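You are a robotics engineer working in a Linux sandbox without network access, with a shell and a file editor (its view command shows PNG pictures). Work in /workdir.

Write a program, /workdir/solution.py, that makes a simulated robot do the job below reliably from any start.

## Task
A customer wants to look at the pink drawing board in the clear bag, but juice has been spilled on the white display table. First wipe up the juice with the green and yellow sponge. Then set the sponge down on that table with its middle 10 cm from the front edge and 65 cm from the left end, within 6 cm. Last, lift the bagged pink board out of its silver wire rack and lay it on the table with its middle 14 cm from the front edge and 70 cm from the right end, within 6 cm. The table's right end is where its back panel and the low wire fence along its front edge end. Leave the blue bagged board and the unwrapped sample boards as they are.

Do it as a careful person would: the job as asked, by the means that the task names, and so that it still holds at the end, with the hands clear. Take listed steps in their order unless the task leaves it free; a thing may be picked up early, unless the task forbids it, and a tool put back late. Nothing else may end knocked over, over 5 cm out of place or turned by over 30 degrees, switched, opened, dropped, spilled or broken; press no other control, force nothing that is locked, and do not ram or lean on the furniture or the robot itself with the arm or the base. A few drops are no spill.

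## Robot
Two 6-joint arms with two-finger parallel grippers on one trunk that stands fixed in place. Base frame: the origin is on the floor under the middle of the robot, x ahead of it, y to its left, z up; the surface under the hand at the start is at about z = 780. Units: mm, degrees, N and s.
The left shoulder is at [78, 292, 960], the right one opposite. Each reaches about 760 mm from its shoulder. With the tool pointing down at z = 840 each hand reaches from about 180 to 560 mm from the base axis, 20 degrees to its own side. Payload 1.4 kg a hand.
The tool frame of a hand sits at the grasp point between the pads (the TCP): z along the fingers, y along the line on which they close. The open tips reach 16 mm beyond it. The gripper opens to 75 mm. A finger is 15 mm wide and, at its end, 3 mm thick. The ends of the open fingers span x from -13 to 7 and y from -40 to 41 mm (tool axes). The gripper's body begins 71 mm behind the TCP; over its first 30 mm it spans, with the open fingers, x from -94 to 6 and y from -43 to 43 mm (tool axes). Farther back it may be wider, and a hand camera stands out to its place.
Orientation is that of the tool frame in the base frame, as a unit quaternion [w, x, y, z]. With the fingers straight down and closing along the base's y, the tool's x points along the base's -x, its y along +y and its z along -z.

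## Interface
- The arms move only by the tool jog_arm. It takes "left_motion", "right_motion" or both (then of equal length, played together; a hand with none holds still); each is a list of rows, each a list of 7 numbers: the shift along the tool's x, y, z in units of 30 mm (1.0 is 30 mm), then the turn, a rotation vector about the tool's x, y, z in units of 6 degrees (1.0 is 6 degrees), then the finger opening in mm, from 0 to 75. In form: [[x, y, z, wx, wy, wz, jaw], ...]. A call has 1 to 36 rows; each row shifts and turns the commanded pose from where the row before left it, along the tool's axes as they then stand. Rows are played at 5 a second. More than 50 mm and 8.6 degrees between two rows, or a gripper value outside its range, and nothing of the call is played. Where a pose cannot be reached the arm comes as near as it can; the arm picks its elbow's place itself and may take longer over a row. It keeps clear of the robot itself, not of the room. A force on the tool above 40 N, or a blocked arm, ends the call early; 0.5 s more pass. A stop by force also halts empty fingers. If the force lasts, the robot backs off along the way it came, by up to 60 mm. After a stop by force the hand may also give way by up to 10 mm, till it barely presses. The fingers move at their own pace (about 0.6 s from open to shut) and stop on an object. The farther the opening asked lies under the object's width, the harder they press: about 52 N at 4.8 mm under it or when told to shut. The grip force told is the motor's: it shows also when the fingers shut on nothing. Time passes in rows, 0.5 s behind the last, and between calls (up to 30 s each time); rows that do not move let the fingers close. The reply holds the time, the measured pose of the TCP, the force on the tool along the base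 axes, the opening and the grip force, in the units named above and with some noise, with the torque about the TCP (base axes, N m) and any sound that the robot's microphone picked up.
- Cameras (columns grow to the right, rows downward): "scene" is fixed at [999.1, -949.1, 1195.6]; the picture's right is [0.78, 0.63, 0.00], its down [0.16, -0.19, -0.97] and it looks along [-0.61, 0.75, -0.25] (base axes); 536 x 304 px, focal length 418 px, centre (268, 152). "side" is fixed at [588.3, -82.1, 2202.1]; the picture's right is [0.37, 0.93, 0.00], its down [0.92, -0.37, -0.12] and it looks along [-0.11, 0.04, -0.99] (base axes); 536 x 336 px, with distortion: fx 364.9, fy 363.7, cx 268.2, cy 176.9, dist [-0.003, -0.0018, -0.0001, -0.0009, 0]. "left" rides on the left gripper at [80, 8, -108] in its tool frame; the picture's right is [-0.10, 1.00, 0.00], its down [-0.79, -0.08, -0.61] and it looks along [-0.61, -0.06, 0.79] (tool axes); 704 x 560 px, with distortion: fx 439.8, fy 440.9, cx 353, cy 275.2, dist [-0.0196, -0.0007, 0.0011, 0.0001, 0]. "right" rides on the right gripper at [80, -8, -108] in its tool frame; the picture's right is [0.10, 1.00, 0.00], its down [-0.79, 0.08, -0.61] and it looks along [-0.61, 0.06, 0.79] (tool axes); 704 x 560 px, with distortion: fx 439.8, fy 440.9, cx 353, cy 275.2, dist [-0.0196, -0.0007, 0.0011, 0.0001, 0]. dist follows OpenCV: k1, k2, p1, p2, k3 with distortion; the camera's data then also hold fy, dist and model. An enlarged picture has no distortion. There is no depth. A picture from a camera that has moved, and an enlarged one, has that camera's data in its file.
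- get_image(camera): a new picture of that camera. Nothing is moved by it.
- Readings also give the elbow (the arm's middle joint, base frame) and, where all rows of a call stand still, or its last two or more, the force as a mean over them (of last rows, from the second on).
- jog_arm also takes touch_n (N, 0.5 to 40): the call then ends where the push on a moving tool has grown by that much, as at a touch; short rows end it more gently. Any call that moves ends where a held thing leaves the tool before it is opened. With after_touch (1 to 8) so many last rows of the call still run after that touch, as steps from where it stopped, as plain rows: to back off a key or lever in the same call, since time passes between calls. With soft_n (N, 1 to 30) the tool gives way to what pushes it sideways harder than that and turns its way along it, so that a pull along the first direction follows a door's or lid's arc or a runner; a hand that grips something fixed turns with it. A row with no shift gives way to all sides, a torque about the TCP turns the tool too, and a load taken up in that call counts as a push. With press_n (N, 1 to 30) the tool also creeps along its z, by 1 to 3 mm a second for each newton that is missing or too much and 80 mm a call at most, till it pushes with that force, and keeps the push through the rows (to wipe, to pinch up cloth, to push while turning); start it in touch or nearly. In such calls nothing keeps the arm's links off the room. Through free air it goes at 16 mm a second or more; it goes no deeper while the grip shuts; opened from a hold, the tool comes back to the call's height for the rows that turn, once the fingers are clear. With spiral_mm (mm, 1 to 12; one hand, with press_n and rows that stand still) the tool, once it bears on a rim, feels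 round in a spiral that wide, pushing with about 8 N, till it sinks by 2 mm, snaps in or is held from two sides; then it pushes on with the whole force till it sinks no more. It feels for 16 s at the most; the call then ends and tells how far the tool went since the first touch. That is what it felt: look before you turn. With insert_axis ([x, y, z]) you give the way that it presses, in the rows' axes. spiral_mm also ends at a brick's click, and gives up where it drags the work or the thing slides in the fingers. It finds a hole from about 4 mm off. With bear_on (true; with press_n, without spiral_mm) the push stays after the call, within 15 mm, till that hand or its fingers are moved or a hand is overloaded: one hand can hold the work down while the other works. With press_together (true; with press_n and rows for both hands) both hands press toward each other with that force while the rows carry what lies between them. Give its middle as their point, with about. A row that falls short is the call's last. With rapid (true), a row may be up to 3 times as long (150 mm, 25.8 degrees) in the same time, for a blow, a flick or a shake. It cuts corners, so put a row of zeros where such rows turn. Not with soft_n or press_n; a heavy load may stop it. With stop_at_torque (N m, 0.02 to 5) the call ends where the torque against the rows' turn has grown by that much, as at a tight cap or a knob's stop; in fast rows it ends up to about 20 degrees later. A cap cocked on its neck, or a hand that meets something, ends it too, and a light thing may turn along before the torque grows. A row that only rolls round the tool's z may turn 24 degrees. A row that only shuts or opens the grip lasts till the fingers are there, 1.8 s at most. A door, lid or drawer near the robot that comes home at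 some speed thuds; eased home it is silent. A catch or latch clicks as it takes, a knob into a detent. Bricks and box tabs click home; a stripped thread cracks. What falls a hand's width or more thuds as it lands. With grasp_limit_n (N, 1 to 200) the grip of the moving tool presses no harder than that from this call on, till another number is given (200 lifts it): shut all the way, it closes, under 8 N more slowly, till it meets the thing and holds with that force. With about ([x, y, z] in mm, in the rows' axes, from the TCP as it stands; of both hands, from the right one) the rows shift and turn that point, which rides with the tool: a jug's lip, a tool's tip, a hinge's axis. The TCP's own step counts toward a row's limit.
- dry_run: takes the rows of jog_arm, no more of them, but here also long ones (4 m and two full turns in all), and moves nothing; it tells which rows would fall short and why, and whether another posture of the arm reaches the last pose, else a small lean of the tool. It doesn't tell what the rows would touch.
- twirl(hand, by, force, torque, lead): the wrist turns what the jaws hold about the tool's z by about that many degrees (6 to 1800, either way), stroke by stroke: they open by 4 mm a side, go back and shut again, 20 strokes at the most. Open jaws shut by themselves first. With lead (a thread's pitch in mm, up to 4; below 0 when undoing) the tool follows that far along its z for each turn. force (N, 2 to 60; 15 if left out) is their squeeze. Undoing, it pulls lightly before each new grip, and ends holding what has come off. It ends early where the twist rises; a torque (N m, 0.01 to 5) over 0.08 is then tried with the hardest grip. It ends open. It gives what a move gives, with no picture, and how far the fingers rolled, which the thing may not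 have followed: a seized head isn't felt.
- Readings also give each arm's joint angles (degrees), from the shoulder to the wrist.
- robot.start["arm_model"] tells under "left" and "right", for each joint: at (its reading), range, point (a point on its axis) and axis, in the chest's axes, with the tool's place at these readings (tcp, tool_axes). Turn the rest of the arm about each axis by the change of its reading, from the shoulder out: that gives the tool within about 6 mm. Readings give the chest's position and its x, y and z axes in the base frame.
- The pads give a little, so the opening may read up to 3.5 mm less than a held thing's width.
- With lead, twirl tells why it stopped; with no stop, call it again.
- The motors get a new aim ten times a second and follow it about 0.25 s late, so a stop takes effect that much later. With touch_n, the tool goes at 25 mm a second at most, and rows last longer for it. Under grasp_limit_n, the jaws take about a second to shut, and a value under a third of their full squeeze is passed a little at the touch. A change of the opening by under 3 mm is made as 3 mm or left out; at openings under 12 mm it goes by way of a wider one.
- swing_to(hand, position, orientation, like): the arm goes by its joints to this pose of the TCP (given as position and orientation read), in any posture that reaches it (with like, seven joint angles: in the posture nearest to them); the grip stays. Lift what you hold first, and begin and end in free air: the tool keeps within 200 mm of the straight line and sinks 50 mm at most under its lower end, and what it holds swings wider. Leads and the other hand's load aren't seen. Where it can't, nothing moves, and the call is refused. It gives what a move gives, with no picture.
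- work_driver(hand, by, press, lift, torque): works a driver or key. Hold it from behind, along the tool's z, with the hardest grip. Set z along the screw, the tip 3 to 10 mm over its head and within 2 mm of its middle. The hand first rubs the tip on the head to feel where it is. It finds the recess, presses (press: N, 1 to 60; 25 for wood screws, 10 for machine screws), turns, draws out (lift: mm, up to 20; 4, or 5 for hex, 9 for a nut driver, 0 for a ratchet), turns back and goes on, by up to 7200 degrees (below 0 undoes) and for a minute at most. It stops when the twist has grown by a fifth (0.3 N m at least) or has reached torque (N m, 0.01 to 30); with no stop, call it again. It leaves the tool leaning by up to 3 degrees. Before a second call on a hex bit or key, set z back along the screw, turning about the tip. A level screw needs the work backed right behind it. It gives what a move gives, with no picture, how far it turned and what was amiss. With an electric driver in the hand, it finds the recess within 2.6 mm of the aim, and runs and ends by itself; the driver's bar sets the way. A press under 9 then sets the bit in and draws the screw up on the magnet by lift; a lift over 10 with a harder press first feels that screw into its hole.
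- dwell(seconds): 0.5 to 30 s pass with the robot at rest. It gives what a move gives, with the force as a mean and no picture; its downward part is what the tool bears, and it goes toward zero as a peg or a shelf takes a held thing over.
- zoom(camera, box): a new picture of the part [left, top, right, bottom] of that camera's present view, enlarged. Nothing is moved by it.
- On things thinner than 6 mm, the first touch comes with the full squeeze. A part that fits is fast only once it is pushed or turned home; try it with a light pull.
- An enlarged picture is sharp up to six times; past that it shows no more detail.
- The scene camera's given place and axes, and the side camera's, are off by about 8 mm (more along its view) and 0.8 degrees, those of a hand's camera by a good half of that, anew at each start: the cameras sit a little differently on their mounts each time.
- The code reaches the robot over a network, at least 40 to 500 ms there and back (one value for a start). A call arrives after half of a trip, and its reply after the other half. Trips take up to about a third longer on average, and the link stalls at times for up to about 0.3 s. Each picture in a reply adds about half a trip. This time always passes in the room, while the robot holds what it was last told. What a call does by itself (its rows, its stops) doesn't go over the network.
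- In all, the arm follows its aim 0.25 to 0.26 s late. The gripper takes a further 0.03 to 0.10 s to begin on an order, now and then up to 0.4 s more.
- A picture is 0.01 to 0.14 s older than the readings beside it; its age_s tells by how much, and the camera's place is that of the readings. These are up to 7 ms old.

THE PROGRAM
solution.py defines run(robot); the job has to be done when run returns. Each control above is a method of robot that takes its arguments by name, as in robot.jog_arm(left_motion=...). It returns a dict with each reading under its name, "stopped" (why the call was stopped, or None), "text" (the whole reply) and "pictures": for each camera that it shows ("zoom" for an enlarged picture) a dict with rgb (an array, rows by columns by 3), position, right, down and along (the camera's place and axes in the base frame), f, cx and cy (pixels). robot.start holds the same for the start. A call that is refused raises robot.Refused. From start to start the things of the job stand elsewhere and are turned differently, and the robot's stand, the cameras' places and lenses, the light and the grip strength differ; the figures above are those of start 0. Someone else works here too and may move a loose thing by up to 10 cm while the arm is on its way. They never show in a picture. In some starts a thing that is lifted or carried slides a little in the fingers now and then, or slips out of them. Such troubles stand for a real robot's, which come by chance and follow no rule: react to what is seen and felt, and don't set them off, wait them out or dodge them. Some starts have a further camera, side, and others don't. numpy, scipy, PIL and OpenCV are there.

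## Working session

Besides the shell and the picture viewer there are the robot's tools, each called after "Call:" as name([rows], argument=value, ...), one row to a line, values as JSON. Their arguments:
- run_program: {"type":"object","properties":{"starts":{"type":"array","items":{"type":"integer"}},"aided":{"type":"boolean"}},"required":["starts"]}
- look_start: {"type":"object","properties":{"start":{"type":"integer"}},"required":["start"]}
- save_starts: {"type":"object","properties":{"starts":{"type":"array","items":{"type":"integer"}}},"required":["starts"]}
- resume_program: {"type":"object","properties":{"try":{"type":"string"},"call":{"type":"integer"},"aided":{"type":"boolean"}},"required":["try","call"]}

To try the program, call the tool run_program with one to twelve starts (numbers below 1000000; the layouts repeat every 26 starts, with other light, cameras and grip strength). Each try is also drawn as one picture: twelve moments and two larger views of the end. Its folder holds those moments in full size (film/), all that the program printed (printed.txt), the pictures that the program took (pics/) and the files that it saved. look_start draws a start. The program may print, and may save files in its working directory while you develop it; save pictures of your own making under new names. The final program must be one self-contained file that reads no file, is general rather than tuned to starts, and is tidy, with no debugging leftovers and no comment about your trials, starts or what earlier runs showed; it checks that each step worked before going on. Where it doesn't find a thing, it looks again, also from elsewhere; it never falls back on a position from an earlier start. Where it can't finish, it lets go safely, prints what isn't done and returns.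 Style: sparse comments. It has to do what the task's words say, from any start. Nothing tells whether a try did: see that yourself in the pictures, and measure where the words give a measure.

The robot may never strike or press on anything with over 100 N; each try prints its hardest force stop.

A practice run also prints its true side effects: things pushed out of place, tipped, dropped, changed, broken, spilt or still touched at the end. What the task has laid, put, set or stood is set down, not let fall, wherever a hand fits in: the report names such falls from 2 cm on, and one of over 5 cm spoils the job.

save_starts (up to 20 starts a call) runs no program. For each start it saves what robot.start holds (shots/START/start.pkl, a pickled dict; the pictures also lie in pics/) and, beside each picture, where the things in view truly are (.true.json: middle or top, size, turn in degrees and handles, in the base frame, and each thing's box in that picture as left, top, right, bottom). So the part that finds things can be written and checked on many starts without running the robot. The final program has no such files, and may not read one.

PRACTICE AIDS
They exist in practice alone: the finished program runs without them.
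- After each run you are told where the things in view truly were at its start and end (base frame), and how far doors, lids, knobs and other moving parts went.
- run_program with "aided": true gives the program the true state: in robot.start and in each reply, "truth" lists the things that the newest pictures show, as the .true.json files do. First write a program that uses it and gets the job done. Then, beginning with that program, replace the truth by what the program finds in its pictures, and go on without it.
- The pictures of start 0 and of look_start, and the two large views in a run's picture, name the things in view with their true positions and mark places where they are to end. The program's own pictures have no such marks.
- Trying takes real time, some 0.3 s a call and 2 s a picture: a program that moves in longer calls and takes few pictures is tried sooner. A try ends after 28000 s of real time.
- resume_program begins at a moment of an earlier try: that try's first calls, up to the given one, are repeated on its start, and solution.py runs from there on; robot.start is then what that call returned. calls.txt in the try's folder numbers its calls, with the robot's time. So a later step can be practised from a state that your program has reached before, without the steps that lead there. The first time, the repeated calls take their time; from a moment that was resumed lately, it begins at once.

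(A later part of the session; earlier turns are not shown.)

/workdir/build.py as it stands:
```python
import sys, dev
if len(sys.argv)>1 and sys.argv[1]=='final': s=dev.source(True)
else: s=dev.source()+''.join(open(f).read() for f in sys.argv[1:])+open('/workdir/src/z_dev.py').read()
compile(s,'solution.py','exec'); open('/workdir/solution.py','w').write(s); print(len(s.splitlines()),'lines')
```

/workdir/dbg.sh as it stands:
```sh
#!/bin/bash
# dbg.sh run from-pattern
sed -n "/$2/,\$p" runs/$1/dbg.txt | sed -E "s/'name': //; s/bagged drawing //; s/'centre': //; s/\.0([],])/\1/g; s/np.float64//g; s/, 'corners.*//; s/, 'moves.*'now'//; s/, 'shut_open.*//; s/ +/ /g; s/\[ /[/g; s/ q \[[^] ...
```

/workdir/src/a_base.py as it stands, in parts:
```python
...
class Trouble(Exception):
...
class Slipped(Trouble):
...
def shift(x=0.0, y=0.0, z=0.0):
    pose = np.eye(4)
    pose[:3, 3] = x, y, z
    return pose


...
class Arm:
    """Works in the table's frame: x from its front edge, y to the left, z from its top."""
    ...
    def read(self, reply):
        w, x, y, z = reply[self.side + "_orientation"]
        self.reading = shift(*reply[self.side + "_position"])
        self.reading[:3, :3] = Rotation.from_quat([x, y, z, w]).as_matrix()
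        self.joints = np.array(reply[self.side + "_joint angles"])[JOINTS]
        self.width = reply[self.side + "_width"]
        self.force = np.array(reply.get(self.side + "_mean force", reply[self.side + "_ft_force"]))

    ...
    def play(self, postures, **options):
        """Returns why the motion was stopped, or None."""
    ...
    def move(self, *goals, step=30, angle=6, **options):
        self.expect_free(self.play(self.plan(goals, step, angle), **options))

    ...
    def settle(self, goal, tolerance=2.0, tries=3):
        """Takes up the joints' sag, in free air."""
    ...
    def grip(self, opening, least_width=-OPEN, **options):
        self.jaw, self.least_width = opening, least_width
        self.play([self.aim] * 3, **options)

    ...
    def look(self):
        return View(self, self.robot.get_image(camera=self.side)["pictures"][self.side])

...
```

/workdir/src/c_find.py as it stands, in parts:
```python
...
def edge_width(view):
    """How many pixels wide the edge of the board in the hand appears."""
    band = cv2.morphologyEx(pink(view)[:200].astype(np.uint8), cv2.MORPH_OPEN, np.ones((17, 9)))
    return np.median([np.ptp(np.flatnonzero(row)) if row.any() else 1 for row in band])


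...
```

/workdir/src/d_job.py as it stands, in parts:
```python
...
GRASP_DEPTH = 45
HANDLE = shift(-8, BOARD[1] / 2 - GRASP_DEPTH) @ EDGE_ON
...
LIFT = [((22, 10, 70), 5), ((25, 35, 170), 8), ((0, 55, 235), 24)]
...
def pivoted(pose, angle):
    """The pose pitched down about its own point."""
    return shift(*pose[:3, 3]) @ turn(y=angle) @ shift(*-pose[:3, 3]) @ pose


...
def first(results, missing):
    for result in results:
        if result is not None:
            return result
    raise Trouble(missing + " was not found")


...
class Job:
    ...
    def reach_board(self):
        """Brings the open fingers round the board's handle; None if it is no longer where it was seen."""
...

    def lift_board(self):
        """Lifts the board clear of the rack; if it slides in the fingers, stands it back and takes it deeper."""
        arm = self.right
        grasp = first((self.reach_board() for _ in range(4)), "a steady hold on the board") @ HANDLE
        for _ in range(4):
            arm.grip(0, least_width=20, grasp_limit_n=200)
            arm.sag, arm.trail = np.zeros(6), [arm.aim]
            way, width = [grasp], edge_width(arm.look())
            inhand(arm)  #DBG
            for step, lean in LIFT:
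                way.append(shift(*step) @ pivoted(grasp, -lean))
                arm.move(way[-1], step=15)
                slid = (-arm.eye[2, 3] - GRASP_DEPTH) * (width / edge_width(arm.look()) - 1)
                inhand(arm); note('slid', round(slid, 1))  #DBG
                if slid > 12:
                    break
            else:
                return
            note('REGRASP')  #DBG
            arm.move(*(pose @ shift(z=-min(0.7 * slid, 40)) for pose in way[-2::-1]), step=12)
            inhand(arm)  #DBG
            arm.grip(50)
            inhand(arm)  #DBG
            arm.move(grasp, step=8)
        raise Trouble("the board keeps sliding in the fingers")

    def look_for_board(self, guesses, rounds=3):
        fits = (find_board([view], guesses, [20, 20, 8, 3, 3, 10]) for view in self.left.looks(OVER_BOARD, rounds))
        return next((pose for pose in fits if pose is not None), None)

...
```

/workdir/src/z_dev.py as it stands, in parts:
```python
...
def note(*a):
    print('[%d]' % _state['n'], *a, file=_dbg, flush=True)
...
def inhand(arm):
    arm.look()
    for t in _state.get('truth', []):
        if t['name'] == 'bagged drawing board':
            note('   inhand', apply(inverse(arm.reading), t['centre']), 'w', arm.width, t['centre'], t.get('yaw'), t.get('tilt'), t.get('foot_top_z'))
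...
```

```bash
cd /workdir && cat runs/019_start10/printed.txt | cut -c1-300; ./dbg.sh 019_start10 "grasp_limit_n.: 200" 190 | head -70; ls runs/019_start10 runs/019_start10/film
```

```text
Not done: lay the board on the table, check the sponge's place (the bagged board was not found in its rack).
[49] right play 3 {'grasp_limit_n': 200} p [-31.5 -427.9 215. ] err [-0.6 3.8 -3.7 -0.4 -0.2 -0.4] F [-0.9 -1.6 2.8] w 35.4 
[51] inhand [6.7 -0. 103.8] w 35.4 [419, -422, 909] -90.0 127 [782, 1035]
[52] right play 5 p [-24.9 -417.2 250.2] err [0.2 -30.4 12.5 6.4 0.2 1.7] F [-2.3 -0.1 -8.3] w 35.4 
[53] right play 2 p [-24.3 -415.3 258.6] err [2.1 -24.5 6.6 5.3 0.2 1.4] F [-1.6 0.8 -5. ] w 35.6 
[54] right play 3 p [-24.9 -416.8 257.7] err [0.6 -25.5 6.9 5.6 -0.3 1.3] F [-1. 0.5 -0.2] w 35.5 
[54] FORCED
[56] inhand [11.6 -1.3 141.4] w 35.5 [444, -406, 920] -92.0 126 [789, 1051]
[56] slid 40.5
[56] REGRASP
[57] right play 6 p [-44.5 -425.3 235.9] err [2.1 5.9 0.1 -1.3 0.8 0. ] F [3.6 -0.9 1.7] w 35.0 
[58] inhand [13.2 6.3 142.7] w 35.0 [435, -410, 904] -90.0 131 [780, 1029]
[59] right play 3 p [-49.8 -426.7 231.5] err [0.6 -1. 0.5 0.6 0.1 -0.1] F [1.3 -0.1 0.2] w 50.1 
[60] inhand [15.7 12.6 149. ] w 50.1 [435, -410, 895] -88.0 136 [773, 1017]
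[61] right play 4 p [-41.5 -424.5 206.8] err [2.9 -9.1 -3.1 2.1 0.6 0.4] F [-2.9 -1. 2.3] w 50.1 
[62] right play 3 {'grasp_limit_n': 200} p [-41.4 -424.5 205.6] err [2.8 -9.7 -2.1 2. 0.5 0.3] F [-2.4 -0.1 1.2] w 31.5 
[64] inhand [14.8 36.8 142.7] w 31.5 [458, -409, 886] -90.0 142 [781, 990]
[65] right play 5 p [-26.2 -417. 251.7] err [0.4 -30.4 10.5 6.8 0. 1.3] F [-0.5 -2.8 -4.2] w 30.6 
[67] inhand [12.9 5.9 152. ] w 30.6 [452, -404, 907] -91.0 129 [783, 1032]
[67] slid 6.5
[68] right play 7 p [-21.6 -395.1 351.1] err [-2.7 -30.2 10.5 7.1 -0.4 1.7] F [-0.1 -1.7 -2.9] w 30.6 
[70] inhand [10.3 6.3 151.1] w 30.6 [459, -384, 1011] -92.0 132 [889, 1133]
[70] slid 7.1
[71] right play 5 p [-40.9 -376.9 408. ] err [-4.5 -36.1 10.6 8.5 -1. 2.8] F [0.5 -2.1 -3.8] w 30.6 
[73] inhand [11. 7.2 149.5] w 30.6 [465, -366, 1096] -94.0 146 [996, 1196]
[73] slid 7.1
[74] text ['heard: thud', 'stopped in row 17 (right hand): the held thing left the tool; the commanded pose is now the measured one']
[74] right play 19 p [21.1 -223.8 498.4] err [10. -20.4 1.6 1.2 2.1 7.3] F [0.4 -0.4 2.9] w 0.0 stopped in row 17 (right hand): the held thing left the tool; the commanded pose is now the me
[74] SLIPPED board
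[75] text ['heard: thud']
[75] right play 2 p [20.4 -204.9 509.8] err [1.2 -0.4 -1. 0.1 0.3 0.1] F [-1.1 -2.8 -5.7] w 75.0 
[76] left play 1 p [-50.1 165.9 527.4] err [0.7 -0.1 0.3 -0.3 -0.3 -0.4] F [-0.3 0.4 0.1] w 75.0 
[77] board [145.7 163.4 18. ] axes [-1.3 -57.2 2.3] [32.1 -2.6 -47.4] misfit 0.4 score 0.07
[78] left play 3 p [-11.5 255.8 483. ] err [-0.3 1.4 -0.1 -0.2 -0.4 -0.3] F [-1.6 -1.6 -4.8] w 75.0 
[79] board [165.6 150.2 19.3] axes [14.5 -50.8 -22.2] [-2.2 22.4 -52.7] misfit 0.4 score 0.05
[80] left play 4 p [-84.4 144.6 545.5] err [0.3 1.3 2.7 -0.2 -0.6 -0.3] F [3.1 0.8 4.3] w 75.0 
[81] board [37.4 162. 80.6] axes [-40.5 -40.3 -4.2] [3. 3. -57.1] misfit 2.1 score 0.14
[82] left play 3 p [-39.9 220.8 502.4] err [-0.7 0.7 0.5 -0.1 -0.4 -0.4] F [-0.1 -2.4 3.7] w 75.0 
[83] board [101.2 134.2 19.6] axes [-36.8 -43.9 0.6] [-3.8 2.4 -57.1] misfit 3.3 score 0.19
[84] left play 2 p [-53.2 221.8 545.4] err [0.1 0.1 1.3 -0.3 -0.8 -0.5] F [1.3 4. -5.4] w 75.0 
[85] board [88.2 149.1 25.5] axes [-39.7 -41.4 0.3] [-1.7 1.1 -57.3] misfit 3.4 score 0.14
[86] left play 3 p [-29. 306.3 503.4] err [-0.3 1.9 0.4 -0.3 -0.5 -0.2] F [-1.2 -1.1 0.4] w 75.0 
[87] board [175.2 15.9 19.4] axes [-20.1 -53.6 -3.1] [3.5 1.9 -57.2] misfit 5.6 score 0.14
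[87] truth {'board', [227, -606, 132], 'yaw': -90, 'tilt': 120, 'foot_top_z': [-3, 267]}
[88] right play 20 p [-27.9 -365.5 445.7] err [0.6 1.8 0.7 -0.6 -0.2 -0.6] F [0.9 0.7 1.1] w 75.0 
[89] board [-64.5 -282.3 109. ] axes [17.9 54.4 -1.2] [42.8 -13.3 35.7] misfit 4.2 score 0.02
[89] truth {'board', [227, -606, 132], 'yaw': -90, 'tilt': 120, 'foot_top_z': [-3, 267]}
[90] right play 36 p [-25.2 -287.5 408.2] err [0.8 0.1 -1.6 0.5 -0.2 0.7] F [0.8 -1.2 1. ] w 75.0 
[91] right play 4 p [-14.7 -254.5 424.5] err [0.4 1.1 0. 0.3 -0.1 0.6] F [-0.5 -3.6 -3.4] w 75.0 
[92] board [-105.9 -633.4 124.7] axes [-4. 38. -42.7] [56.9 6.4 0.3] misfit 2.1 score 0.13
[92] truth {'board', [227, -606, 132], 'yaw': -90, 'tilt': 120, 'foot_top_z': [-3, 267]}
[93] right play 36 p [-45.7 -295.2 433.7] err [-0.6 -1.1 1.6 0. -0.1 -0.3] F [-0.3 2.8 -4.8] w 75.0 
[94] right play 4 p [-39.2 -314.9 460.4] err [-2.2 0.1 2.1 0. -0.2 -0.4] F [1. 1.6 -1.3] w 75.0 
[95] board [-14.7 -347.6 108.7] axes [6. 57. -1.4] [45.8 -4. 34.2] misfit 2.7 score 0.02
[95] truth {'board', [227, -606, 132], 'yaw': -90, 'tilt': 120, 'foot_top_z': [-3, 267]}
[96] right play 36 p [-41.6 -254.1 425.4] err [0.9 -0.5 -0.9 0.4 -0.3 0.6] F [1.3 0.7 3.6] w 75.0 
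[97] right play 4 p [-36.3 -222. 444.7] err [2. 0.2 -1.4 0.5 -0.1 1.3] F [-0.2 -1.2 0.6] w 75.0 
[98] board [-45. -227.5 109.7] axes [0.7 57. -5.4] [46. 2.7 34.1] misfit 3.1 score 0.05
[98] truth {'board', [227, -606, 132], 'yaw': -90, 'tilt': 120, 'foot_top_z': [-3, 267]}
[99] right play 36 p [-53. -362.9 434.9] err [-1.4 -0.4 2.6 0.3 -0.4 -0.4] F [1.3 -0.2 0.9] w 75.0 
[100] right play 4 p [-53.7 -394.8 459.9] err [-1.8 -0.1 3.2 0.2 -0.4 -0.4] F [1.8 -0.1 0. ] w 75.0 
[101] board [-52.2 -333.5 113.4] axes [-11.8 56. 2. ] [39.4 6.8 41.1] misfit 1.3 score 0.0
[101] truth {'board', [227, -606, 132], 'yaw': -90, 'tilt': 120, 'foot_top_z': [-3, 267]}
[102] right play 36 p [-39.8 -336.2 424.7] err [0.6 -0.4 -0.2 0.3 -0.2 0.8] F [0. -2.2 -1.4] w 75.0 
[103] right play 4 p [-26.3 -307.3 442.7] err [0.8 1.1 0. 0.2 -0.2 0.8] F [-1.9 -2.2 -3. ] w 75.0 
[104] board [31. -297.4 146. ] axes [34. 45.9 4.7] [41. -32.7 23.1] misfit 2.9 score 0.12
[104] truth {'board', [227, -606, 132], 'yaw': -90, 'tilt': 120, 'foot_top_z': [-3, 267]}
[104] Traceback (most recent call last):
 File "solution.py", line 952, in run
 step()
 ~~~~^^
runs/019_start10:
calls.txt
dbg.txt
film
film.png
log.pkl
pics
printed.txt
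solution.py

runs/019_start10/film:
00_0s.png
01_13s.png
02_31s.png
03_44s.png
04_57s.png
05_74s.png
06_92s.png
07_107s.png
08_122s.png
09_140s.png
10_159s.png
11_176s.png
```

```bash
cd /workdir && ./dbg.sh 019_start16 "grasp_limit_n.: 200" 190 | head -50; echo; ./dbg.sh 019_start8 "grasp_limit_n.: 200" 190 | head -50
```

```text
[47] right play 3 {'grasp_limit_n': 200} p [-35.6 -479.7 208.2] err [2.4 1.1 1.1 -0.1 0.3 0. ] F [-0.7 -1.2 2.7] w 35.3 
[49] inhand [-6.8 1.8 93.1] w 35.3 [468, -472, 908] -90.0 128 [782, 1033]
[50] right play 6 p [-30.1 -473.4 247.5] err [-1.2 -32. 12.5 6.6 0.2 1.6] F [-1.4 0.5 -6.7] w 35.3 
[51] right play 2 p [-28.5 -472.8 253.5] err [-0.6 -26.7 9.3 5.6 -0. 1.5] F [-0.8 -0.5 -4.8] w 35.7 
[52] right play 3 p [-30.2 -471.7 252.4] err [0.4 -28.7 8.9 6.1 0.2 1.6] F [-2.4 1.2 -0. ] w 36.1 
[52] FORCED
[54] inhand [-6.8 -5.2 127.4] w 36.1 [484, -461, 918] -92.0 123 [783, 1053]
[54] slid 32.1
[54] REGRASP
[55] right play 6 p [-52.6 -481.1 234.7] err [1.1 3.8 -7.8 -0.6 0.3 0.2] F [1.2 -1.4 4.9] w 35.3 
[56] inhand [-2.6 1.2 126.1] w 35.3 [471, -466, 908] -90.0 128 [781, 1034]
[57] right play 3 p [-51.6 -482.9 233.7] err [-0.8 4.1 -6.4 -0.8 0.1 0.1] F [0.5 -1.1 3.3] w 50.2 
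[58] inhand [-0.5 0.5 125.2] w 50.2 [471, -466, 908] -90.0 128 [781, 1034]
[59] right play 3 p [-37.8 -483.3 214.8] err [-1.1 3.4 -5.5 -0.9 0.1 -0.3] F [-0.4 -0.7 1.8] w 50.2 
[60] right play 3 {'grasp_limit_n': 200} p [-37.4 -482.9 214.1] err [-0.8 3.3 -4.7 -0.8 0.1 -0.1] F [-1.1 -1.1 2.1] w 35.3 
[62] inhand [2.2 1.1 101.3] w 35.3 [471, -466, 908] -90.0 128 [782, 1034]
[63] right play 5 p [-29.3 -472.3 248.3] err [-0.2 -30.9 12.5 6.6 0. 1.2] F [-5. 3.5 -9.1] w 35.3 
[65] inhand [2.8 1.3 101.8] w 35.3 [475, -455, 939] -91.0 126 [808, 1070]
[65] slid -1.7
[66] right play 7 p [-24.9 -451.9 349.6] err [-4.7 -29.6 11. 6.6 -0.6 1.3] F [-5.1 4.1 -11.5] w 35.3 
[68] inhand [1.2 2.4 103.4] w 35.3 [484, -437, 1040] -92.0 129 [913, 1166]
[68] slid 3.4
[69] right play 5 p [-42.1 -431.3 406.2] err [-4.2 -35.1 13.3 8.3 -1.1 2.6] F [1.5 -0.7 -2.5] w 35.3 
[71] inhand [3.6 6.2 104. ] w 35.3 [490, -417, 1115] -94.0 143 [1011, 1219]
[71] slid 7.2
[72] right play 19 p [-52.5 -205.6 470.2] err [53.8 -6.4 7. 1.3 11.1 -2.9] F [-1.1 -2.3 -11.6] w 35.3 
[73] inhand [0.7 1.5 100.7] w 35.3 [483, -205, 1183] -6.0 94 [913, 1452]
[74] right play 21 p [-15.5 -19. 199.2] err [-1. 32.5 3.9 -6.4 -2.2 -3.1] F [0.5 1. -2.4] w 35.3 
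[75] inhand [14.1 -8. 97.6] w 35.3 [535, -38, 927] 93.0 27 [832, 1022]
[76] left play 1 p [-92. 172.9 508.6] err [-1.4 -1. 1.6 0.3 -0.4 0. ] F [0.2 -0.2 0.6] w 74.9 
[77] board [96.3 -46. 126.7] axes [2.3 -56.9 6.4] [-25.2 -6.7 -51. ] misfit 2.2 score 0.52
[77] truth {'board', [535, -38, 927], 'yaw': 93, 'tilt': 27, 'foot_top_z': [832, 1022]}
[77] held [-15.2 -18.5 -32.2 -0. -2.8 3.5]
[78] right play 7 p [-1.5 -1.9 128.3] err [-2.9 14.8 -0.2 -2.6 -1.6 0.5] F [-0.8 1.2 -0.5] w 35.3 
[79] right play 7 p [-3.4 1.5 97. ] err [-6.4 -2.9 -0.6 0. -1.6 2.1] F [-2.4 -2.5 2.3] w 35.3 
[80] right play 3 {'grasp_limit_n': 4} p [-3.1 0.2 94.8] err [-5. -0.8 0.1 -0.1 -1.4 1.8] F [-0.9 -1.2 0.7] w 35.7 
[81] right play 12 p [-17.1 -5. 31.9] err [0. -13.4 -4.1 2.8 0.9 1.7] F [-2.1 -1.5 2.4] w 50.2 
[82] truth {'board', [549, -13, 809], 'yaw': 94, 'tilt': 3, 'foot_top_z': [779, 839]}
[83] right play 3 p [-18.9 -3.2 25.6] err [-1.7 -6.9 -3.1 0.9 0.2 0.9] F [-1.6 -1.8 1.8] w 74.9 
[84] right play 2 p [-20. -6. 13.3] err [1.1 1. -0.7 -0.1 0.2 -0.3] F [-2. -1.1 2.9] w 74.9 
[85] truth {'board', [547, -13, 807], 'yaw': 95, 'tilt': 3, 'foot_top_z': [777, 836]}
[86] right play 15 p [-83.5 -9. 70.8] err [4.6 9.9 8.8 -1.1 1.1 -1.3] F [0.5 -0.4 -2.3] w 74.9 
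[87] left play 1 p [-92.4 173.3 509.1] err [-1.1 -1.2 0.9 0.2 -0.3 -0. ] F [0.3 -0.5 0.6] w 74.9 
[88] board [95.7 -8.5 41.3] axes [6. -56.8 -4.1] [2.2 4.3 -57.1] misfit 0.6 score 0.9
[88] truth {'board', [546, -13, 806], 'yaw': 95, 'tilt': 3, 'foot_top_z': [777, 836]}
[89] right play 3 {'grasp_limit_n': 20} p [-83.1 -7.5 72.6] err [1.7 3.7 2.5 -0.5 0.4 -0.4] F [0.2 0.9 -1.6] w 0.4 
[90] right play 7 p [-84. 46.7 38.2] err [1.1 -5.2 -3.4 0.4 0.1 0.6] F [0.6 0.1 2.6] w 0.4 
[91] right play 1 p [-86.3 46.7 32.3] err [0.1 0.2 -0.3 0. 0.2 -0.2] F [0.6 0.2 2. ] w 0.4 
[92] right play 10 p [-44.1 27.5 24.8] err [-5.1 13.5 -1.6 -1.8 -0.6 -0.7] F [-5.6 -3.1 2.7] w 0.0 
[93] left play 1 p [-92.4 173.3 509.1] err [-1.1 -1.2 0.9 0.2 -0.3 -0. ] F [0.1 -0.5 0.6] w 74.9 

[62] right play 3 {'grasp_limit_n': 200} p [-29. -430.1 208.6] err [-1. 1.1 -0.2 0.1 -0.3 0.2] F [-1.8 0.3 1.5] w 35.3 
[64] inhand [-4.1 8. 90.5] w 35.3 [418, -422, 908] -90.0 128 [782, 1034]
[65] right play 6 p [-23.8 -420.8 247.7] err [-2.5 -31.9 11.9 6.5 -0.1 1.6] F [-1.6 0.5 -8.5] w 35.3 
[66] right play 2 p [-23.7 -418.9 251.1] err [-0.5 -29.7 9.4 6.1 0.2 1.5] F [-1.9 0.7 -4. ] w 38.8 
[67] right play 3 p [-24.2 -419.7 250.5] err [-1.3 -30.4 9.6 6.4 -0.1 1.7] F [-0.2 -0.2 -0.2] w 36.0 
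[67] FORCED
[69] inhand [-8.1 4.7 116.1] w 36.0 [429, -414, 924] -93.0 123 [792, 1056]
[69] slid 18.4
[69] REGRASP
[70] right play 6 p [-36.3 -425.7 226.2] err [3.6 5.5 -5.8 -0.8 1.1 0.6] F [-0.1 -0.2 4.2] w 35.3 
[71] inhand [-8. 11.1 114.8] w 35.3 [428, -418, 908] -90.0 128 [782, 1033]
[72] right play 3 p [-37.3 -428. 222.3] err [1.3 2.4 -3.3 -0.4 0.5 0.3] F [0.9 0.1 2.8] w 50.5 
[73] inhand [-4.9 15.4 112.1] w 50.5 [428, -418, 908] -90.0 128 [782, 1033]
[74] right play 2 p [-31.4 -429.6 210.9] err [-0.5 0.4 -3.5 -0.4 0.3 -0.1] F [-3.5 -0.4 0.4] w 50.5 
[75] right play 3 {'grasp_limit_n': 200} p [-28.9 -430.1 211.8] err [-0.9 3.1 -2.8 -0.9 -0.1 -0.1] F [0.2 -1.5 1.9] w 35.3 
[77] inhand [-0.8 12.3 98.6] w 35.3 [427, -418, 907] -90.0 130 [784, 1031]
[78] right play 5 p [-23.4 -420.2 248.4] err [-1.8 -31.2 11.7 6.6 -0.2 1.6] F [-0.8 -1.3 -8.2] w 35.3 
[80] inhand [0.2 11.2 99.2] w 35.3 [426, -407, 940] -92.0 127 [808, 1071]
[80] slid 1.2
[81] right play 7 p [-18.2 -397.6 350.5] err [-4.2 -28.7 10. 6.4 -0.7 1.3] F [-3.8 2.8 -10.5] w 35.3 
[83] inhand [2.1 12.5 97.8] w 35.3 [431, -383, 1045] -92.0 130 [920, 1170]
[83] slid 1.2
[84] right play 5 p [-37.4 -379.1 409.1] err [-5.8 -33. 9.9 7.9 -1. 2.5] F [0.1 1.4 -5.1] w 35.3 
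[86] inhand [7. 16.3 92.5] w 35.3 [430, -361, 1124] -92.0 144 [1018, 1230]
[86] slid 2.4
[87] right play 19 p [7. -199.4 476.6] err [49.6 -9.1 1.3 1.3 10.9 -2.2] F [-4. -2.6 -13.5] w 35.3 
[88] inhand [-3.7 14.3 96.5] w 35.3 [477, -195, 1195] -6.0 95 [926, 1465]
[89] right play 22 p [-12.8 58.8 205. ] err [-4.4 26.1 4.4 -5.9 -2.9 -2. ] F [-0.4 0.7 -2.2] w 35.3 
[90] inhand [8.7 5. 100.9] w 35.3 [484, 35, 936] 90.0 25 [844, 1028]
[91] left play 1 p [-30.7 169.8 503.9] err [-0.2 -0.3 -1.3 -0.1 -0.4 -0.4] F [0.2 0.6 -2.4] w 75.0 
[92] board [86.2 35.8 161.8] axes [2.9 -57.1 -3. ] [-28.6 1.2 -49.6] misfit 2.5 score 0.51
[92] truth {'board', [484, 35, 936], 'yaw': 90, 'tilt': 25, 'foot_top_z': [844, 1028]}
[92] held [-22.3 12.4 -5. 3.8 1.3 -3.5]
[93] right play 7 p [-1.5 80.6 119.3] err [-3.8 14. 0.9 -3.1 -2.7 0.7] F [-4.2 -10.2 -0.7] w 35.3 
[94] right play 6 p [-4.4 83.4 88.7] err [-6.6 -2.1 -0.8 -0.9 -1.7 2. ] F [-0.1 0.4 2.5] w 35.3 
[95] right play 3 {'grasp_limit_n': 4} p [-4.7 82.5 87.9] err [-5.7 -1.2 -0.9 -0.9 -1.7 1.9] F [-0.4 0.2 0.8] w 35.6 
[96] right play 10 p [-15.1 78.6 45.6] err [-1.7 -26.6 -8.1 4.5 1.3 3.6] F [-1.5 -4.5 3.2] w 45.0 
[97] truth {'board', [498, 53, 816], 'yaw': 87, 'tilt': 5, 'foot_top_z': [778, 854]}
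[98] right play 3 p [-19.3 77.6 25.2] err [-0.8 -6.4 -3.3 0.8 0.3 0.7] F [-1.2 -2.7 2.3] w 74.7 
[99] right play 2 p [-17.5 78.7 24. ] err [-1.9 -9.7 -2.9 1.2 0.1 1.1] F [-1.8 -1.7 5.5] w 74.7 
[100] right play 2 p [-17.4 78.2 21. ] err [-1.4 -7. -1.5 1.3 0.3 0.7] F [-2.3 -0.7 4.4] w 74.7 
[101] truth {'board', [496, 52, 814], 'yaw': 87, 'tilt': 4, 'foot_top_z': [777, 850]}
[102] right play 15 p [-85.3 70.7 60.9] err [5.6 17.3 16. -2.4 1.5 -1.8] F [-0.1 -0.3 -2.1] w 74.4 
[103] left play 1 p [-30.8 169.9 504.4] err [0.1 -0.1 -1.7 -0.2 -0.4 -0.4] F [-0.4 0.9 -1.6] w 75.0 
[104] board [94.5 54.2 44.1] axes [-2.2 -56.9 -6.8] [-0.8 6.8 -56.9] misfit 0.8 score 0.88
[104] truth {'board', [494, 52, 814], 'yaw': 87, 'tilt': 4, 'foot_top_z': [778, 849]}
[105] right play 3 {'grasp_limit_n': 20} p [-85.9 72.3 64.4] err [1.8 3.4 2.1 -0.1 0.7 -0.3] F [-0.3 -0.9 -1.3] w 0.0 
[106] right play 8 p [-77.3 103.5 38.8] err [-0.4 -5.2 -4.2 0.5 0.1 0.8] F [-0.6 -0.7 2.8] w 0.0 
[107] right play 1 p [-79.5 103.3 32.1] err [-1.1 0.7 -0.3 0. -0.3 -0.1] F [0.5 0.4 2.2] w 0.0 
[108] right play 10 p [-31.3 84.8 27.7] err [-5.5 8.1 -0.8 -1.2 -0.8 -0.8] F [-1.7 0.3 1.7] w 0.0 
```

```bash
cd /workdir && cat src/c_find.py; cat src/b_calib.py
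```

```text
# ---------------------------------------------------------------- finding things

def colours(view):
    """Hue (degrees), saturation and brightness, with the table's white as the reference."""
    pixels = view.rgb[::4, ::4].reshape(-1, 3).astype(np.float32)
    plain = pixels[pixels.min(1) > 0.75 * pixels.max(1)]
    white = np.median(plain[plain.sum(1) >= np.percentile(plain.sum(1), 70)], axis=0)
    return cv2.cvtColor(cv2.GaussianBlur(view.rgb.astype(np.float32) / white, (0, 0), 0.8), cv2.COLOR_RGB2HSV)


def tinted(hsv, hues, saturation, brightness=(0.1, 9)):
    return (((hsv[..., 0] - hues[0]) % 360 < (hues[1] - hues[0]) % 360) & (hsv[..., 1] > saturation)
            & (hsv[..., 2] > brightness[0]) & (hsv[..., 2] < brightness[1]))


def tidy(mask):
    return ndimage.binary_closing(ndimage.binary_opening(mask, np.ones((3, 3))), np.ones((5, 5)))


def blobs(mask, least):
    count, labels, stats, _ = cv2.connectedComponentsWithStats(mask.astype(np.uint8))
    return [labels == k for k in 1 + np.argsort(-stats[1:, 4]) if stats[k, 4] >= least]


def table_end(view, way, depths):
    """The y at which the white top gives way to something darker, going outward from the camera."""
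    ys = view.pose[1, 3] + way * np.arange(0, 700, 2.0)
    grey, clear = view.sample(view.rgb.mean(2), grid(np.arange(*depths, 3.0), ys))
    shown = clear.mean(0) > 0.5
    profile = np.array([np.median(grey[clear[:, k], k]) if shown[k] else np.nan for k in range(len(ys))])
    windows = np.lib.stride_tricks.sliding_window_view(profile, 13)
    drop = np.nan_to_num(1 - np.median(windows[:, 8:], axis=1) / np.median(windows[:, :5], axis=1))
    steps = np.flatnonzero(drop > 0.05)
    if not len(steps):
        return None
    first = steps[0] + 4
    return ys[first + np.nanargmin(np.diff(profile[first:first + 10]))] + way


def juice(view, xs, ys, saturation):
    """Which points of a patch of the table are wet, and which are in clear sight."""
    hsv = colours(view)
    wet, clear = view.sample(tinted(hsv, (15, 43), saturation, (0.6, 9)).astype(np.float32), grid(xs, ys))
    return cv2.morphologyEx(((wet > 0.5) & clear).astype(np.uint8), cv2.MORPH_OPEN, np.ones((3, 3))) > 0, clear


def find_spill(view):
    xs, ys = np.arange(10, 280, 2.0), np.arange(-300, 800, 2.0)
    wet, clear = juice(view, xs, ys, 0.12)
    for blob in blobs(wet, 150)[:1]:
        if clear[ndimage.binary_dilation(blob, iterations=4)].all():
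            return grid(xs, ys)[blob]
    return None


def rim(view, blob):
    """Pixels on a blob's outer edge that are not cut off by the gripper or the picture's border."""
    contour = max(cv2.findContours(blob.astype(np.uint8), cv2.RETR_EXTERNAL, cv2.CHAIN_APPROX_NONE)[0], key=len)[:, 0]
    free = ndimage.binary_erosion(~view.arm.hidden, iterations=4)[contour[:, 1], contour[:, 0]]
    outer = outside(contour, contour) > -1.5
    pixels = contour[free & outer].astype(float)
    return pixels[::len(pixels) // 120 + 1]


def outside(pixels, corners):
    """How far each pixel lies outside the convex hull of the corners."""
    hull = corners[cv2.convexHull(np.float32(corners), returnPoints=False)[:, 0]].astype(float)
    sides = np.roll(hull, -1, axis=0) - hull
    normals = sides[:, ::-1] * [1, -1] / np.maximum(np.linalg.norm(sides, axis=1, keepdims=True), 1e-9)
    return (pixels @ normals.T - (normals * hull).sum(1)).max(1)


def slab(outline, thickness):
    """The corners of a flat body from the right half of its outline."""
    return np.array([[side * x, y, face * thickness / 2] for x, y in outline for side in (1, -1) for face in (1, -1)])


def fit_body(corners, rims, guess, spread):
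    """The pose at which a convex body's outline meets the rims seen, and each pixel's miss in mm."""
    cameras = [view.pose for view, _ in rims]
    scales = [np.linalg.norm(camera[:3, 3] - guess[:3, 3]) / view.focal[0] for camera, (view, _) in zip(cameras, rims)]

    def misses(values):
        body = apply(guess @ nudge(values * spread), corners)
        return np.concatenate([scale * (outside(pixels, view.project(body, camera)) + 0.5)
                               for (view, pixels), camera, scale in zip(rims, cameras, scales)])

    values = np.zeros(6)
    for loss in ("soft_l1", "cauchy"):
        values = least_squares(lambda v: np.r_[misses(v), 2 * v], values, loss=loss, f_scale=2, max_nfev=40).x
    return guess @ nudge(values * spread), np.abs(misses(values))


def filled(view, blob, body):
    """The share of a body's outline that a blob fills, and the share that is in sight."""
    outline = cv2.convexHull(view.project(body).astype(np.int32))
    shown = (cv2.fillConvexPoly(np.zeros(blob.shape, np.uint8), outline, 1) > 0) & ~view.arm.hidden
    return (blob & shown).sum() / max(shown.sum(), 1), shown.sum() / max(cv2.contourArea(outline), 1)


def find_sponge(view):
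    """The sponge's pose (x along its length) and its width and height as it lies."""
    hsv = colours(view)
    green = tinted(hsv, (85, 160), 0.2, (0.1, 0.7))
    mask = (green | tinted(hsv, (42, 85), 0.35, (0.1, 1.0))) & (view.depths(0) > -30) & (view.depths(SPONGE[2]) < 400)
    found = []
    for blob in blobs(tidy(mask) & ~view.arm.hidden, 500)[:8]:
        points = view.on_level(np.argwhere(blob)[::7, ::-1], SPONGE[2] / 2)[:, :2]
        middle, sides, angle = cv2.minAreaRect(np.float32(points))
        pixels = rim(view, blob)
        if not (-15 < middle[0] < 330 and 30 < min(sides) and max(sides) < 170 and len(pixels) > 30):
            continue
        for width, height in (SPONGE[1:], SPONGE[:0:-1]):
            x, y = SPONGE[0] / 2, width / 2
            corners = slab([(x, y - 4), (x - 4, y), (x, 4 - y), (x - 4, -y)], height)
            for yaw in (angle, angle + 90):
                guess = shift(*middle, height / 2) @ turn(z=yaw)
                pose, misses = fit_body(corners, [(view, pixels)], guess, np.array([50, 50, 0, 0, 0, 45]))
                misfit = np.percentile(misses, 70)
                share, shown = filled(view, blob, apply(pose, corners))
                if misfit < 3.5 and share > 0.75 and shown > 0.7:
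                    found.append((misfit + (height > width), pose, width, height))
    note('sponge', [(round(m, 1), p[:3, 3], round(np.degrees(np.arctan2(p[1, 0], p[0, 0]))), w) for m, p, w, h in found])  #DBG
    return min(found, key=lambda fit: fit[0])[1:] if found else None


def pink(view):
    return tidy(tinted(colours(view), (300, 352), 0.25))


def edge_width(view):
    """How many pixels wide the edge of the board in the hand appears."""
    band = cv2.morphologyEx(pink(view)[:200].astype(np.uint8), cv2.MORPH_OPEN, np.ones((17, 9)))
    return np.median([np.ptp(np.flatnonzero(row)) if row.any() else 1 for row in band])


def find_board(views, guesses, spread):
    """The board's pose (x along its length, y to its handle, z out of its back), or None."""
    corners = slab(BOARD_OUTLINE, BOARD_SHELL) + [0, 0, (BOARD[2] - BOARD_SHELL) / 2]
    masks = [pink(view) for view in views]
    guesses = np.array(guesses)
    pose = guesses[np.argmax(sum(contrast(view, mask, guesses) for view, mask in zip(views, masks)))]
    for gate in (35, 12):
        rims = [(view, rim_near(view, mask, apply(pose, corners), gate)) for view, mask in zip(views, masks)]
        rims = [(view, pixels) for view, pixels in rims if len(pixels) >= 30]
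        if len(rims) < len(views):
            return None
        pose, misses = fit_body(corners, rims, pose, np.array(spread, float))
    score = contrast(views[0], masks[0], pose[None])[0]
    note('board', pose[:3, 3], 'axes', pose[:3, 0] * 57.3, pose[:3, 2] * 57.3, 'misfit', round(np.median(misses), 1), 'score', round(score, 2))  #DBG
    return pose if np.median(misses) < 3.5 and score > 0.4 else None


def contrast(view, mask, poses):
    """For each pose, how much more of the mask lies just inside the board's outline than just outside."""
    ring = np.array(BOARD_OUTLINE + [(-x, y) for x, y in BOARD_OUTLINE[::-1]], float)
    ring = np.vstack(np.linspace(ring, np.roll(ring, 1, axis=0), 3, endpoint=False))
    score = 0
    for sign, margin in ((1, -15), (-1, 35)):
        points = np.c_[ring * (1 + 2 * margin / np.array(BOARD[:2])), np.zeros(len(ring))]
        values, clear = view.sample(mask.astype(np.float32), points @ poses[:, :3, :3].transpose(0, 2, 1) + poses[:, None, :3, 3])
        score = score + sign * (values * clear).mean(1)
    return score


def rim_near(view, mask, body, gate):
    """Pixels on the mask's outer edges that lie within some millimetres of a body's outline."""
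    contours = cv2.findContours(mask.astype(np.uint8), cv2.RETR_EXTERNAL, cv2.CHAIN_APPROX_NONE)[0]
    pixels = np.vstack([np.zeros((0, 1, 2), int), *contours])[:, 0]
    free = ndimage.binary_erosion(~view.arm.hidden, iterations=4)[pixels[:, 1], pixels[:, 0]]
    scale = np.linalg.norm(view.pose[:3, 3] - body.mean(0)) / view.focal[0]
    pixels = pixels[free & (np.abs(outside(pixels, view.project(body))) * scale < gate)].astype(float)
    return pixels[::len(pixels) // 150 + 1]


# ---------------------------------------------------------------- calibration on the table's holes

def dark_spots(view):
    grey = cv2.cvtColor(view.rgb, cv2.COLOR_RGB2GRAY)
    ground = cv2.medianBlur(grey, 31).astype(np.float32)
    dark = np.clip(1 - cv2.GaussianBlur(grey.astype(np.float32), (0, 0), 0.7) / np.maximum(ground, 1), 0, 1)
    mask = (dark > 0.2) & (ground > 0.55 * np.percentile(ground, 90))
    _, labels, stats, _ = cv2.connectedComponentsWithStats(mask.astype(np.uint8))
    corner, size, area = stats[:, :2], stats[:, 2:4], stats[:, 4]
    good = (area >= 3) & (area < 400) & (area > 0.45 * size.prod(1)) & (size.max(1) < 3 * size.min(1))
    good &= (corner > 0).all(1) & (corner + size < view.size).all(1)
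    return np.reshape(ndimage.center_of_mass(dark, labels, np.flatnonzero(good)), (-1, 2))[:, ::-1]


def row_model(row, points):
    """Where the hole of a given number lies, for evenly spaced holes seen in perspective."""
    k, places = np.array(list(row), float), points[list(row.values())]
    middle = places.mean(0)
    terms = np.c_[np.kron(np.c_[np.ones_like(k), k], np.eye(2)), -((places - middle) * k[:, None]).ravel()]
    fit = np.linalg.lstsq(np.r_[terms, [[0, 0, 0, 0, 40]]], np.r_[(places - middle).ravel(), 0], rcond=None)[0]
    return lambda number: middle + (fit[:2] + fit[2:4] * number) / (1 + fit[4] * number)


def follow_row(points, first, second):
    row = {0: first, 1: second}
    for way, number in ((1, 1), (-1, 0)):
        missed = 0
        while missed < (7 if len(row) > 5 else 1):
            number += way
            distance = np.linalg.norm(points - row_model(row, points)(number), axis=1)
            if distance.min() < 2.2:
                row[number], missed = distance.argmin(), 0
            else:
                missed += 1
    return row


def hole_row(view):
    """Running numbers and pixels of the holes along the table's front edge."""
    pixels = dark_spots(view)
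    if len(pixels) < 8:
        return None
    points = view.on_level(pixels)[:, :2]
    near = np.linalg.norm(points - view.pose[:2, 3], axis=1) < 800
    pixels, points = pixels[near], points[near]
    steps = points[None] - points[:, None]
    length = np.linalg.norm(steps, axis=2)
    rows, used = [], set()
    for first, second in zip(*np.nonzero((np.abs(length / HOLE_PITCH - 1) < 0.3) & (steps[..., 1] > 0.9 * length))):
        row = {} if first in used else follow_row(points, first, second)
        if len(row) >= 8 and len(row) > 0.6 * np.ptp(list(row)):
            used |= set(row.values())
            rows.append(row)
    if not rows:
        return None
    # the shelf below has holes too, nearer to the robot
    front = max(points[list(row.values()), 0].mean() for row in rows)
    row = max((row for row in rows if points[list(row.values()), 0].mean() > front - 40), key=len)
    return np.array(list(row)), pixels[list(row.values())]


def gripper_mask(views):
    brightest = cv2.GaussianBlur(np.max([view.rgb.max(2) for view in views], 0), (0, 0), 0.8)
    level = (np.percentile(brightest, 80) + np.percentile(brightest, 10)) / 2
    dark = cv2.morphologyEx((brightest < level).astype(np.uint8), cv2.MORPH_OPEN, np.ones((3, 3)))
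    labels = cv2.connectedComponents(dark)[1]
    return np.isin(labels, labels[-3]) & (labels > 0)


def fingertip_pixels(view, mask):
    tips = []
    for column, _ in view.project(FINGERTIPS, view.arm.eye).astype(int):
        rows, columns = np.nonzero(mask[:, column - 70:column + 70])
        tip = rows < rows.min() + 6
        tips.append([columns[tip].mean() + column - 70, rows.min() - 0.5])
    return np.array(tips)


def calibrate(arm, views):
    """Fits the joints' bias, the camera's mount and the table's place to the holes and the fingertips."""
    arm.bias, arm.mount, arm.origin = np.zeros(6), np.zeros(6), np.array([0.0, 0.0, TABLE_HEIGHT])
    seen = [(view, *row) for view, row in zip(views, map(hole_row, views)) if row]
    depths = np.array([view.on_level(pixels)[:, 0].mean() for view, _, pixels in seen])
    seen = [row for row, depth in zip(seen, depths) if abs(depth - np.median(depths)) < 70]
    if len(seen) < 4:
        return False
    mask = gripper_mask(views)
    tips = fingertip_pixels(views[0], mask)
    arm.hidden = cv2.dilate(mask.astype(np.uint8), np.ones((9, 9))) > 0
    spread = np.array([3, 1, 1, 2.5, 2.5, 2.5, 5, 5, 5, 0.5, 0.5, 0.5])

    def residuals(values, tie):
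        arm.bias, arm.mount = values[:6], values[6:12]
        front, rise, phase = values[12:15]
        arm.origin = np.array([front, 0, TABLE_HEIGHT + rise])
        errors = [values[:12] / spread, [rise / 5]]
        errors.append((views[0].project(FINGERTIPS, arm.eye @ nudge(arm.mount)) - tips).ravel() / 2)
        for (view, numbers, pixels), first in zip(seen, values[15:]):
            holes = np.outer(first + numbers * HOLE_PITCH, [0, 1, 0]) + [HOLE_INSET, 0, 0]
            errors.append((view.project(holes) - pixels).ravel() / (0.3 * np.sqrt(len(numbers))))
            errors.append([tie * np.sin((first - phase) * np.pi / HOLE_PITCH)])
        return np.concatenate(errors)

    firsts = [np.mean(view.on_level(pixels)[:, 1] - numbers * HOLE_PITCH) for view, numbers, pixels in seen]
    values = np.r_[np.zeros(12), arm.origin[0] + np.median(depths) - HOLE_INSET, 0, 0, firsts]
    values = least_squares(residuals, values, args=(0,), loss="soft_l1", f_scale=2).x
    values[14] = np.angle(np.exp(2j * np.pi * values[15:] / HOLE_PITCH).sum()) * HOLE_PITCH / (2 * np.pi)
    note('phases', (values[15:] - values[14] + 12.5) % 25 - 12.5, 'front', values[12:15])  #DBG
    fit = least_squares(residuals, values, args=(7,), loss="soft_l1", f_scale=2)
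    residuals(fit.x, 0)
    note(arm.side, 'calibrated', 'cost', round(fit.cost, 1), fit.x[:15], 'tips', fit.fun[13:17] * 2, [(len(n), float(np.abs(v.project(np.outer(o + n * HOLE_PITCH, [0, 1, 0]) + [HOLE_INSET, 0, 0]) - p).max().round(1))) for (v, n, p), o in zip(seen, fit.x[15:])])  #DBG
    return fit.cost < 25 * len(seen)
```

```bash
cd /workdir && cat dev.py sum.py; cat runs/019_start10/calls.txt | sed -n 45,80p | cut -c1-120
```

```text
import sys, pickle, glob, re, time, numpy as np
np.set_printoptions(precision=1,suppress=True,linewidth=220)
def source(final=False):
    s=''.join(open(f).read() for f in sorted(glob.glob('/workdir/src/[a-y]_*.py')))
    if final: s=''.join(l for l in s.splitlines(True) if '#DBG' not in l)
    return s
def note(*a): print(*a)
exec(compile(source(),'src','exec'))
class Fake:
    def __init__(s,start): s.start=start
def things(r): return {x['name']:x for x in r['truth']}
def survey007():
    for run in sorted(glob.glob('/workdir/runs/007*')):
        try: L=pickle.load(open(run+'/log.pkl','rb'))
        except Exception as e: continue
        if L[-1][0]!='start': continue
        st=L[-1][2]
        arms={s:Arm(Fake(st),s) for s in('left','right')}; V=[]
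        for i in range(22):
            tag,cam,r,last=L[i]; arms[cam].read(last); V.append(View(arms[cam],r['pictures'][cam]))
        yield run[-7:],things(st),arms,V
def topview(v,x0,x1,y0,y1,z=0,res=1.,marks=100):
    import cv2
    xs,ys=np.arange(x1,x0,-res),np.arange(y1,y0,-res); im,ok=v.sample(v.rgb,grid(xs,ys,z))
    if marks:
        for x in range(int(np.ceil(x0/marks))*marks,int(x1),marks):
            r=int((x1-x)/res); cv2.putText(im,str(x),(0,r),0,0.4,(255,0,0),1)
            for y in range(int(np.ceil(y0/marks))*marks,int(y1),marks):
                c=int((y1-y)/res); cv2.drawMarker(im,(c,r),(255,0,0),cv2.MARKER_CROSS,5); cv2.putText(im,str(y),(c-10,12),0,0.4,(255,0,0),1)
    return im
from tools import sheet
def load_log(run):
    d=sorted(glob.glob('/workdir/runs/%s*'%run))[0] if not run.startswith('/') else run
    return pickle.load(open(d+'/log.pkl','rb'))
def pics(run):
    return [(e[3],e[1]['camera'],list(e[2]['pictures'].values())[0],e[2]) for e in load_log(run) if e[0] in('get_image','zoom')]
def show(run,lo=0,hi=9999,cols=4,scale=0.5,path='/workdir/view/a.png'):
    P=[p for p in pics(run) if lo<=p[0]<=hi]; sheet([p[2]['rgb'] for p in P],cols,path,[p[0] for p in P],scale)
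def replay(run):
    """arms (calibrated on the first 2 surveys) and all hand views of a run, by call number"""
    import io, contextlib
    L=load_log(run); st=L[0][1]; arms={s:Arm(Fake(st),s) for s in('left','right')}; V={}; T={}
    for e in L[1:]:
        if len(e)<4 or not isinstance(e[2],dict): continue
        name,k,r,n=e
        if 'left_position' in r:
            for a in arms.values(): a.read(r)
        if name=='get_image' and k['camera'] in arms:
            V[n]=View(arms[k['camera']],r['pictures'][k['camera']])
            if 'truth' in r: T[n]=things(r)
    with contextlib.redirect_stdout(io.StringIO()):
        for s,a in arms.items(): calibrate(a,[v for v in V.values() if v.arm is a][:len(SURVEY[s])])
    return arms,V,T
def overlay(v,pose=None,mask=None,corners=None):
    im=v.rgb.copy()
    if mask is not None: cv2.drawContours(im,cv2.findContours(mask.astype('u1'),cv2.RETR_LIST,cv2.CHAIN_APPROX_NONE)[0],-1,(0,255,0),1)
    if pose is not None:
        P=v.project(apply(pose,slab(BOARD_OUTLINE,27)+[0,0,4.5] if corners is None else corners))
        cv2.polylines(im,[cv2.convexHull(np.round(P).astype('i4'))],True,(0,0,255),1)
    return im
import sys,glob,re
from dev import *
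for d in sorted(glob.glob('/workdir/runs/%s*'%sys.argv[1]),key=lambda d:int(d.split('start')[-1])):
    t=open(d+'/dbg.txt').read(); L=load_log(d); T={}
    for e in L:
        r=e[1] if e[0]=='start' else e[2]
        if isinstance(r,dict):
            for x in r.get('truth',[]): T[x['name']]=x
    c=lambda n:np.array(T[n].get('centre',T[n].get('top')))[:2]
    o=c('display table front')-[140,400] if 'display table front' in T else None
    ends=re.findall(r'goals (\[.*\]) (\[.*\])',t); g=[np.array(x.strip('[]').split(),float)[1] for x in ends[0]] if ends else [np.nan]*2
    print(d.split('start')[-1],'cost',re.findall(r'cost (\S+)',t),end=' ')
    if o is not None:
        print('stand',o-[395,0],'enderr',np.round(np.array(g)-o[1]-[450,0]),'sponge',c('sponge')-o-[100,450],'board',c('bagged drawing board')-o-[140,0],T['bagged drawing board'].get('yaw'),end=' ')
    print('slips',t.count('SLIPPED'),'regrasps',t.count('REGRASP'),'wet',re.findall(r'wet (\d+)',t),'inhand',[int(float(x.split()[2])) for x in re.findall(r'inhand \[(.*?)\]',t)],'rot',[x.split()[4] for x in re.findall(r'held \[(.*?)\]',t)],re.findall(r'\n\S*(?:Trouble|Slipped|Error|Refused): (.*)',t),'leant',re.findall(r'leant.*?(\d+) N',t),'drag',[int(float(x)) for x in re.findall(r"centre': \[(\S+),",t[t.find("grasp_limit_n': 4}"):]) ][:3],'stops',len(re.findall(r"play .*(stopped|out of reach)",t)))
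45 77.8 s jog_arm
46 78.7 s jog_arm
47 78.8 s get_image
48 80.8 s jog_arm
49 82.5 s jog_arm
50 82.6 s get_image
51 82.8 s get_image
52 84.6 s jog_arm
53 86.5 s jog_arm
54 87.7 s jog_arm
55 87.9 s get_image
56 88.1 s get_image
57 90.1 s jog_arm
58 90.2 s get_image
59 91.7 s jog_arm
60 91.9 s get_image
61 93.4 s jog_arm
62 94.8 s jog_arm
63 95.0 s get_image
64 95.2 s get_image
65 97.0 s jog_arm
66 97.1 s get_image
67 97.4 s get_image
68 99.5 s jog_arm
69 99.7 s get_image
70 99.9 s get_image
71 101.6 s jog_arm
72 101.8 s get_image
73 102.1 s get_image
74 106.6 s jog_arm
75 107.6 s jog_arm
76 108.5 s jog_arm
77 108.7 s get_image
78 110.1 s jog_arm
79 110.3 s get_image
80 111.9 s jog_arm
```

```bash
cd /workdir && python - <<'E'
s=open('src/d_job.py').read()
a=s.index("    def lift_board(self):"); b=s.index("    def look_for_board(")
new='''    def slide_since(self, width):
        """How far the board has slid out of the fingers since its edge appeared that wide."""
        return (-self.right.eye[2, 3] - GRASP_DEPTH) * (width / edge_width(self.right.look()) - 1)

    def lift_board(self):
        """Lifts the board clear of the rack; if it slides in the fingers, stands it back and takes it deeper."""
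        arm = self.right
        grasp = first((self.reach_board() for _ in range(4)), "a steady hold on the board") @ HANDLE
        arm.grip(0, least_width=20, grasp_limit_n=200)
        width = edge_width(arm.look())
        for _ in range(4):
            arm.sag, arm.trail, way = np.zeros(6), [arm.aim], [grasp]
            inhand(arm)  #DBG
            for step, lean in LIFT:
                way.append(shift(*step) @ pivoted(grasp, -lean))
                arm.move(way[-1], step=15)
                slid = self.slide_since(width)
                inhand(arm); note('slid', round(slid, 1))  #DBG
                if slid > 14:
                    break
            else:
                return
            note('REGRASP')  #DBG
            arm.move(*(pose @ shift(z=-min(0.85 * slid, 45)) for pose in way[::-1]), step=12)
            inhand(arm)  #DBG
            arm.grip(50)
            inhand(arm)  #DBG
            arm.settle(grasp @ shift(z=-15), tries=1)
            arm.move(grasp @ shift(z=4), step=8)
            inhand(arm); note('left', self.slide_since(width))  #DBG
            if self.slide_since(width) > 14:
                raise Slipped("the board has shifted in its rack")
            arm.grip(0, least_width=20)
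        raise Trouble("the board keeps sliding in the fingers")

'''
s=s[:a]+new+s[b:]
s=s.replace("            arm.settle(grasp @ shift(z=-15), tries=1)\n","")
s=s.replace("arm.move(grasp @ shift(z=4), step=8)","arm.move(grasp @ shift(z=5), step=8)")
open('src/d_job.py','w').write(s)
E
cat > exp/slide.py <<'E'


_move = Arm.move
_n = {'k': 0}
def _test_move(self, *goals, **k):
    _move(self, *goals, **k)
    if self.side == 'right' and self.least_width == 20:
        _n['k'] += 1
        if _n['k'] == 1:
            self.jaw = 38; self.play([self.aim] * 2); self.jaw = 0; self.play([self.aim] * 3)
            note('FORCED')
Arm.move = _test_move
Job.wipe = Job.set_sponge_down = lambda self: None
E
python build.py exp/slide.py
```

```text
1025 lines
```

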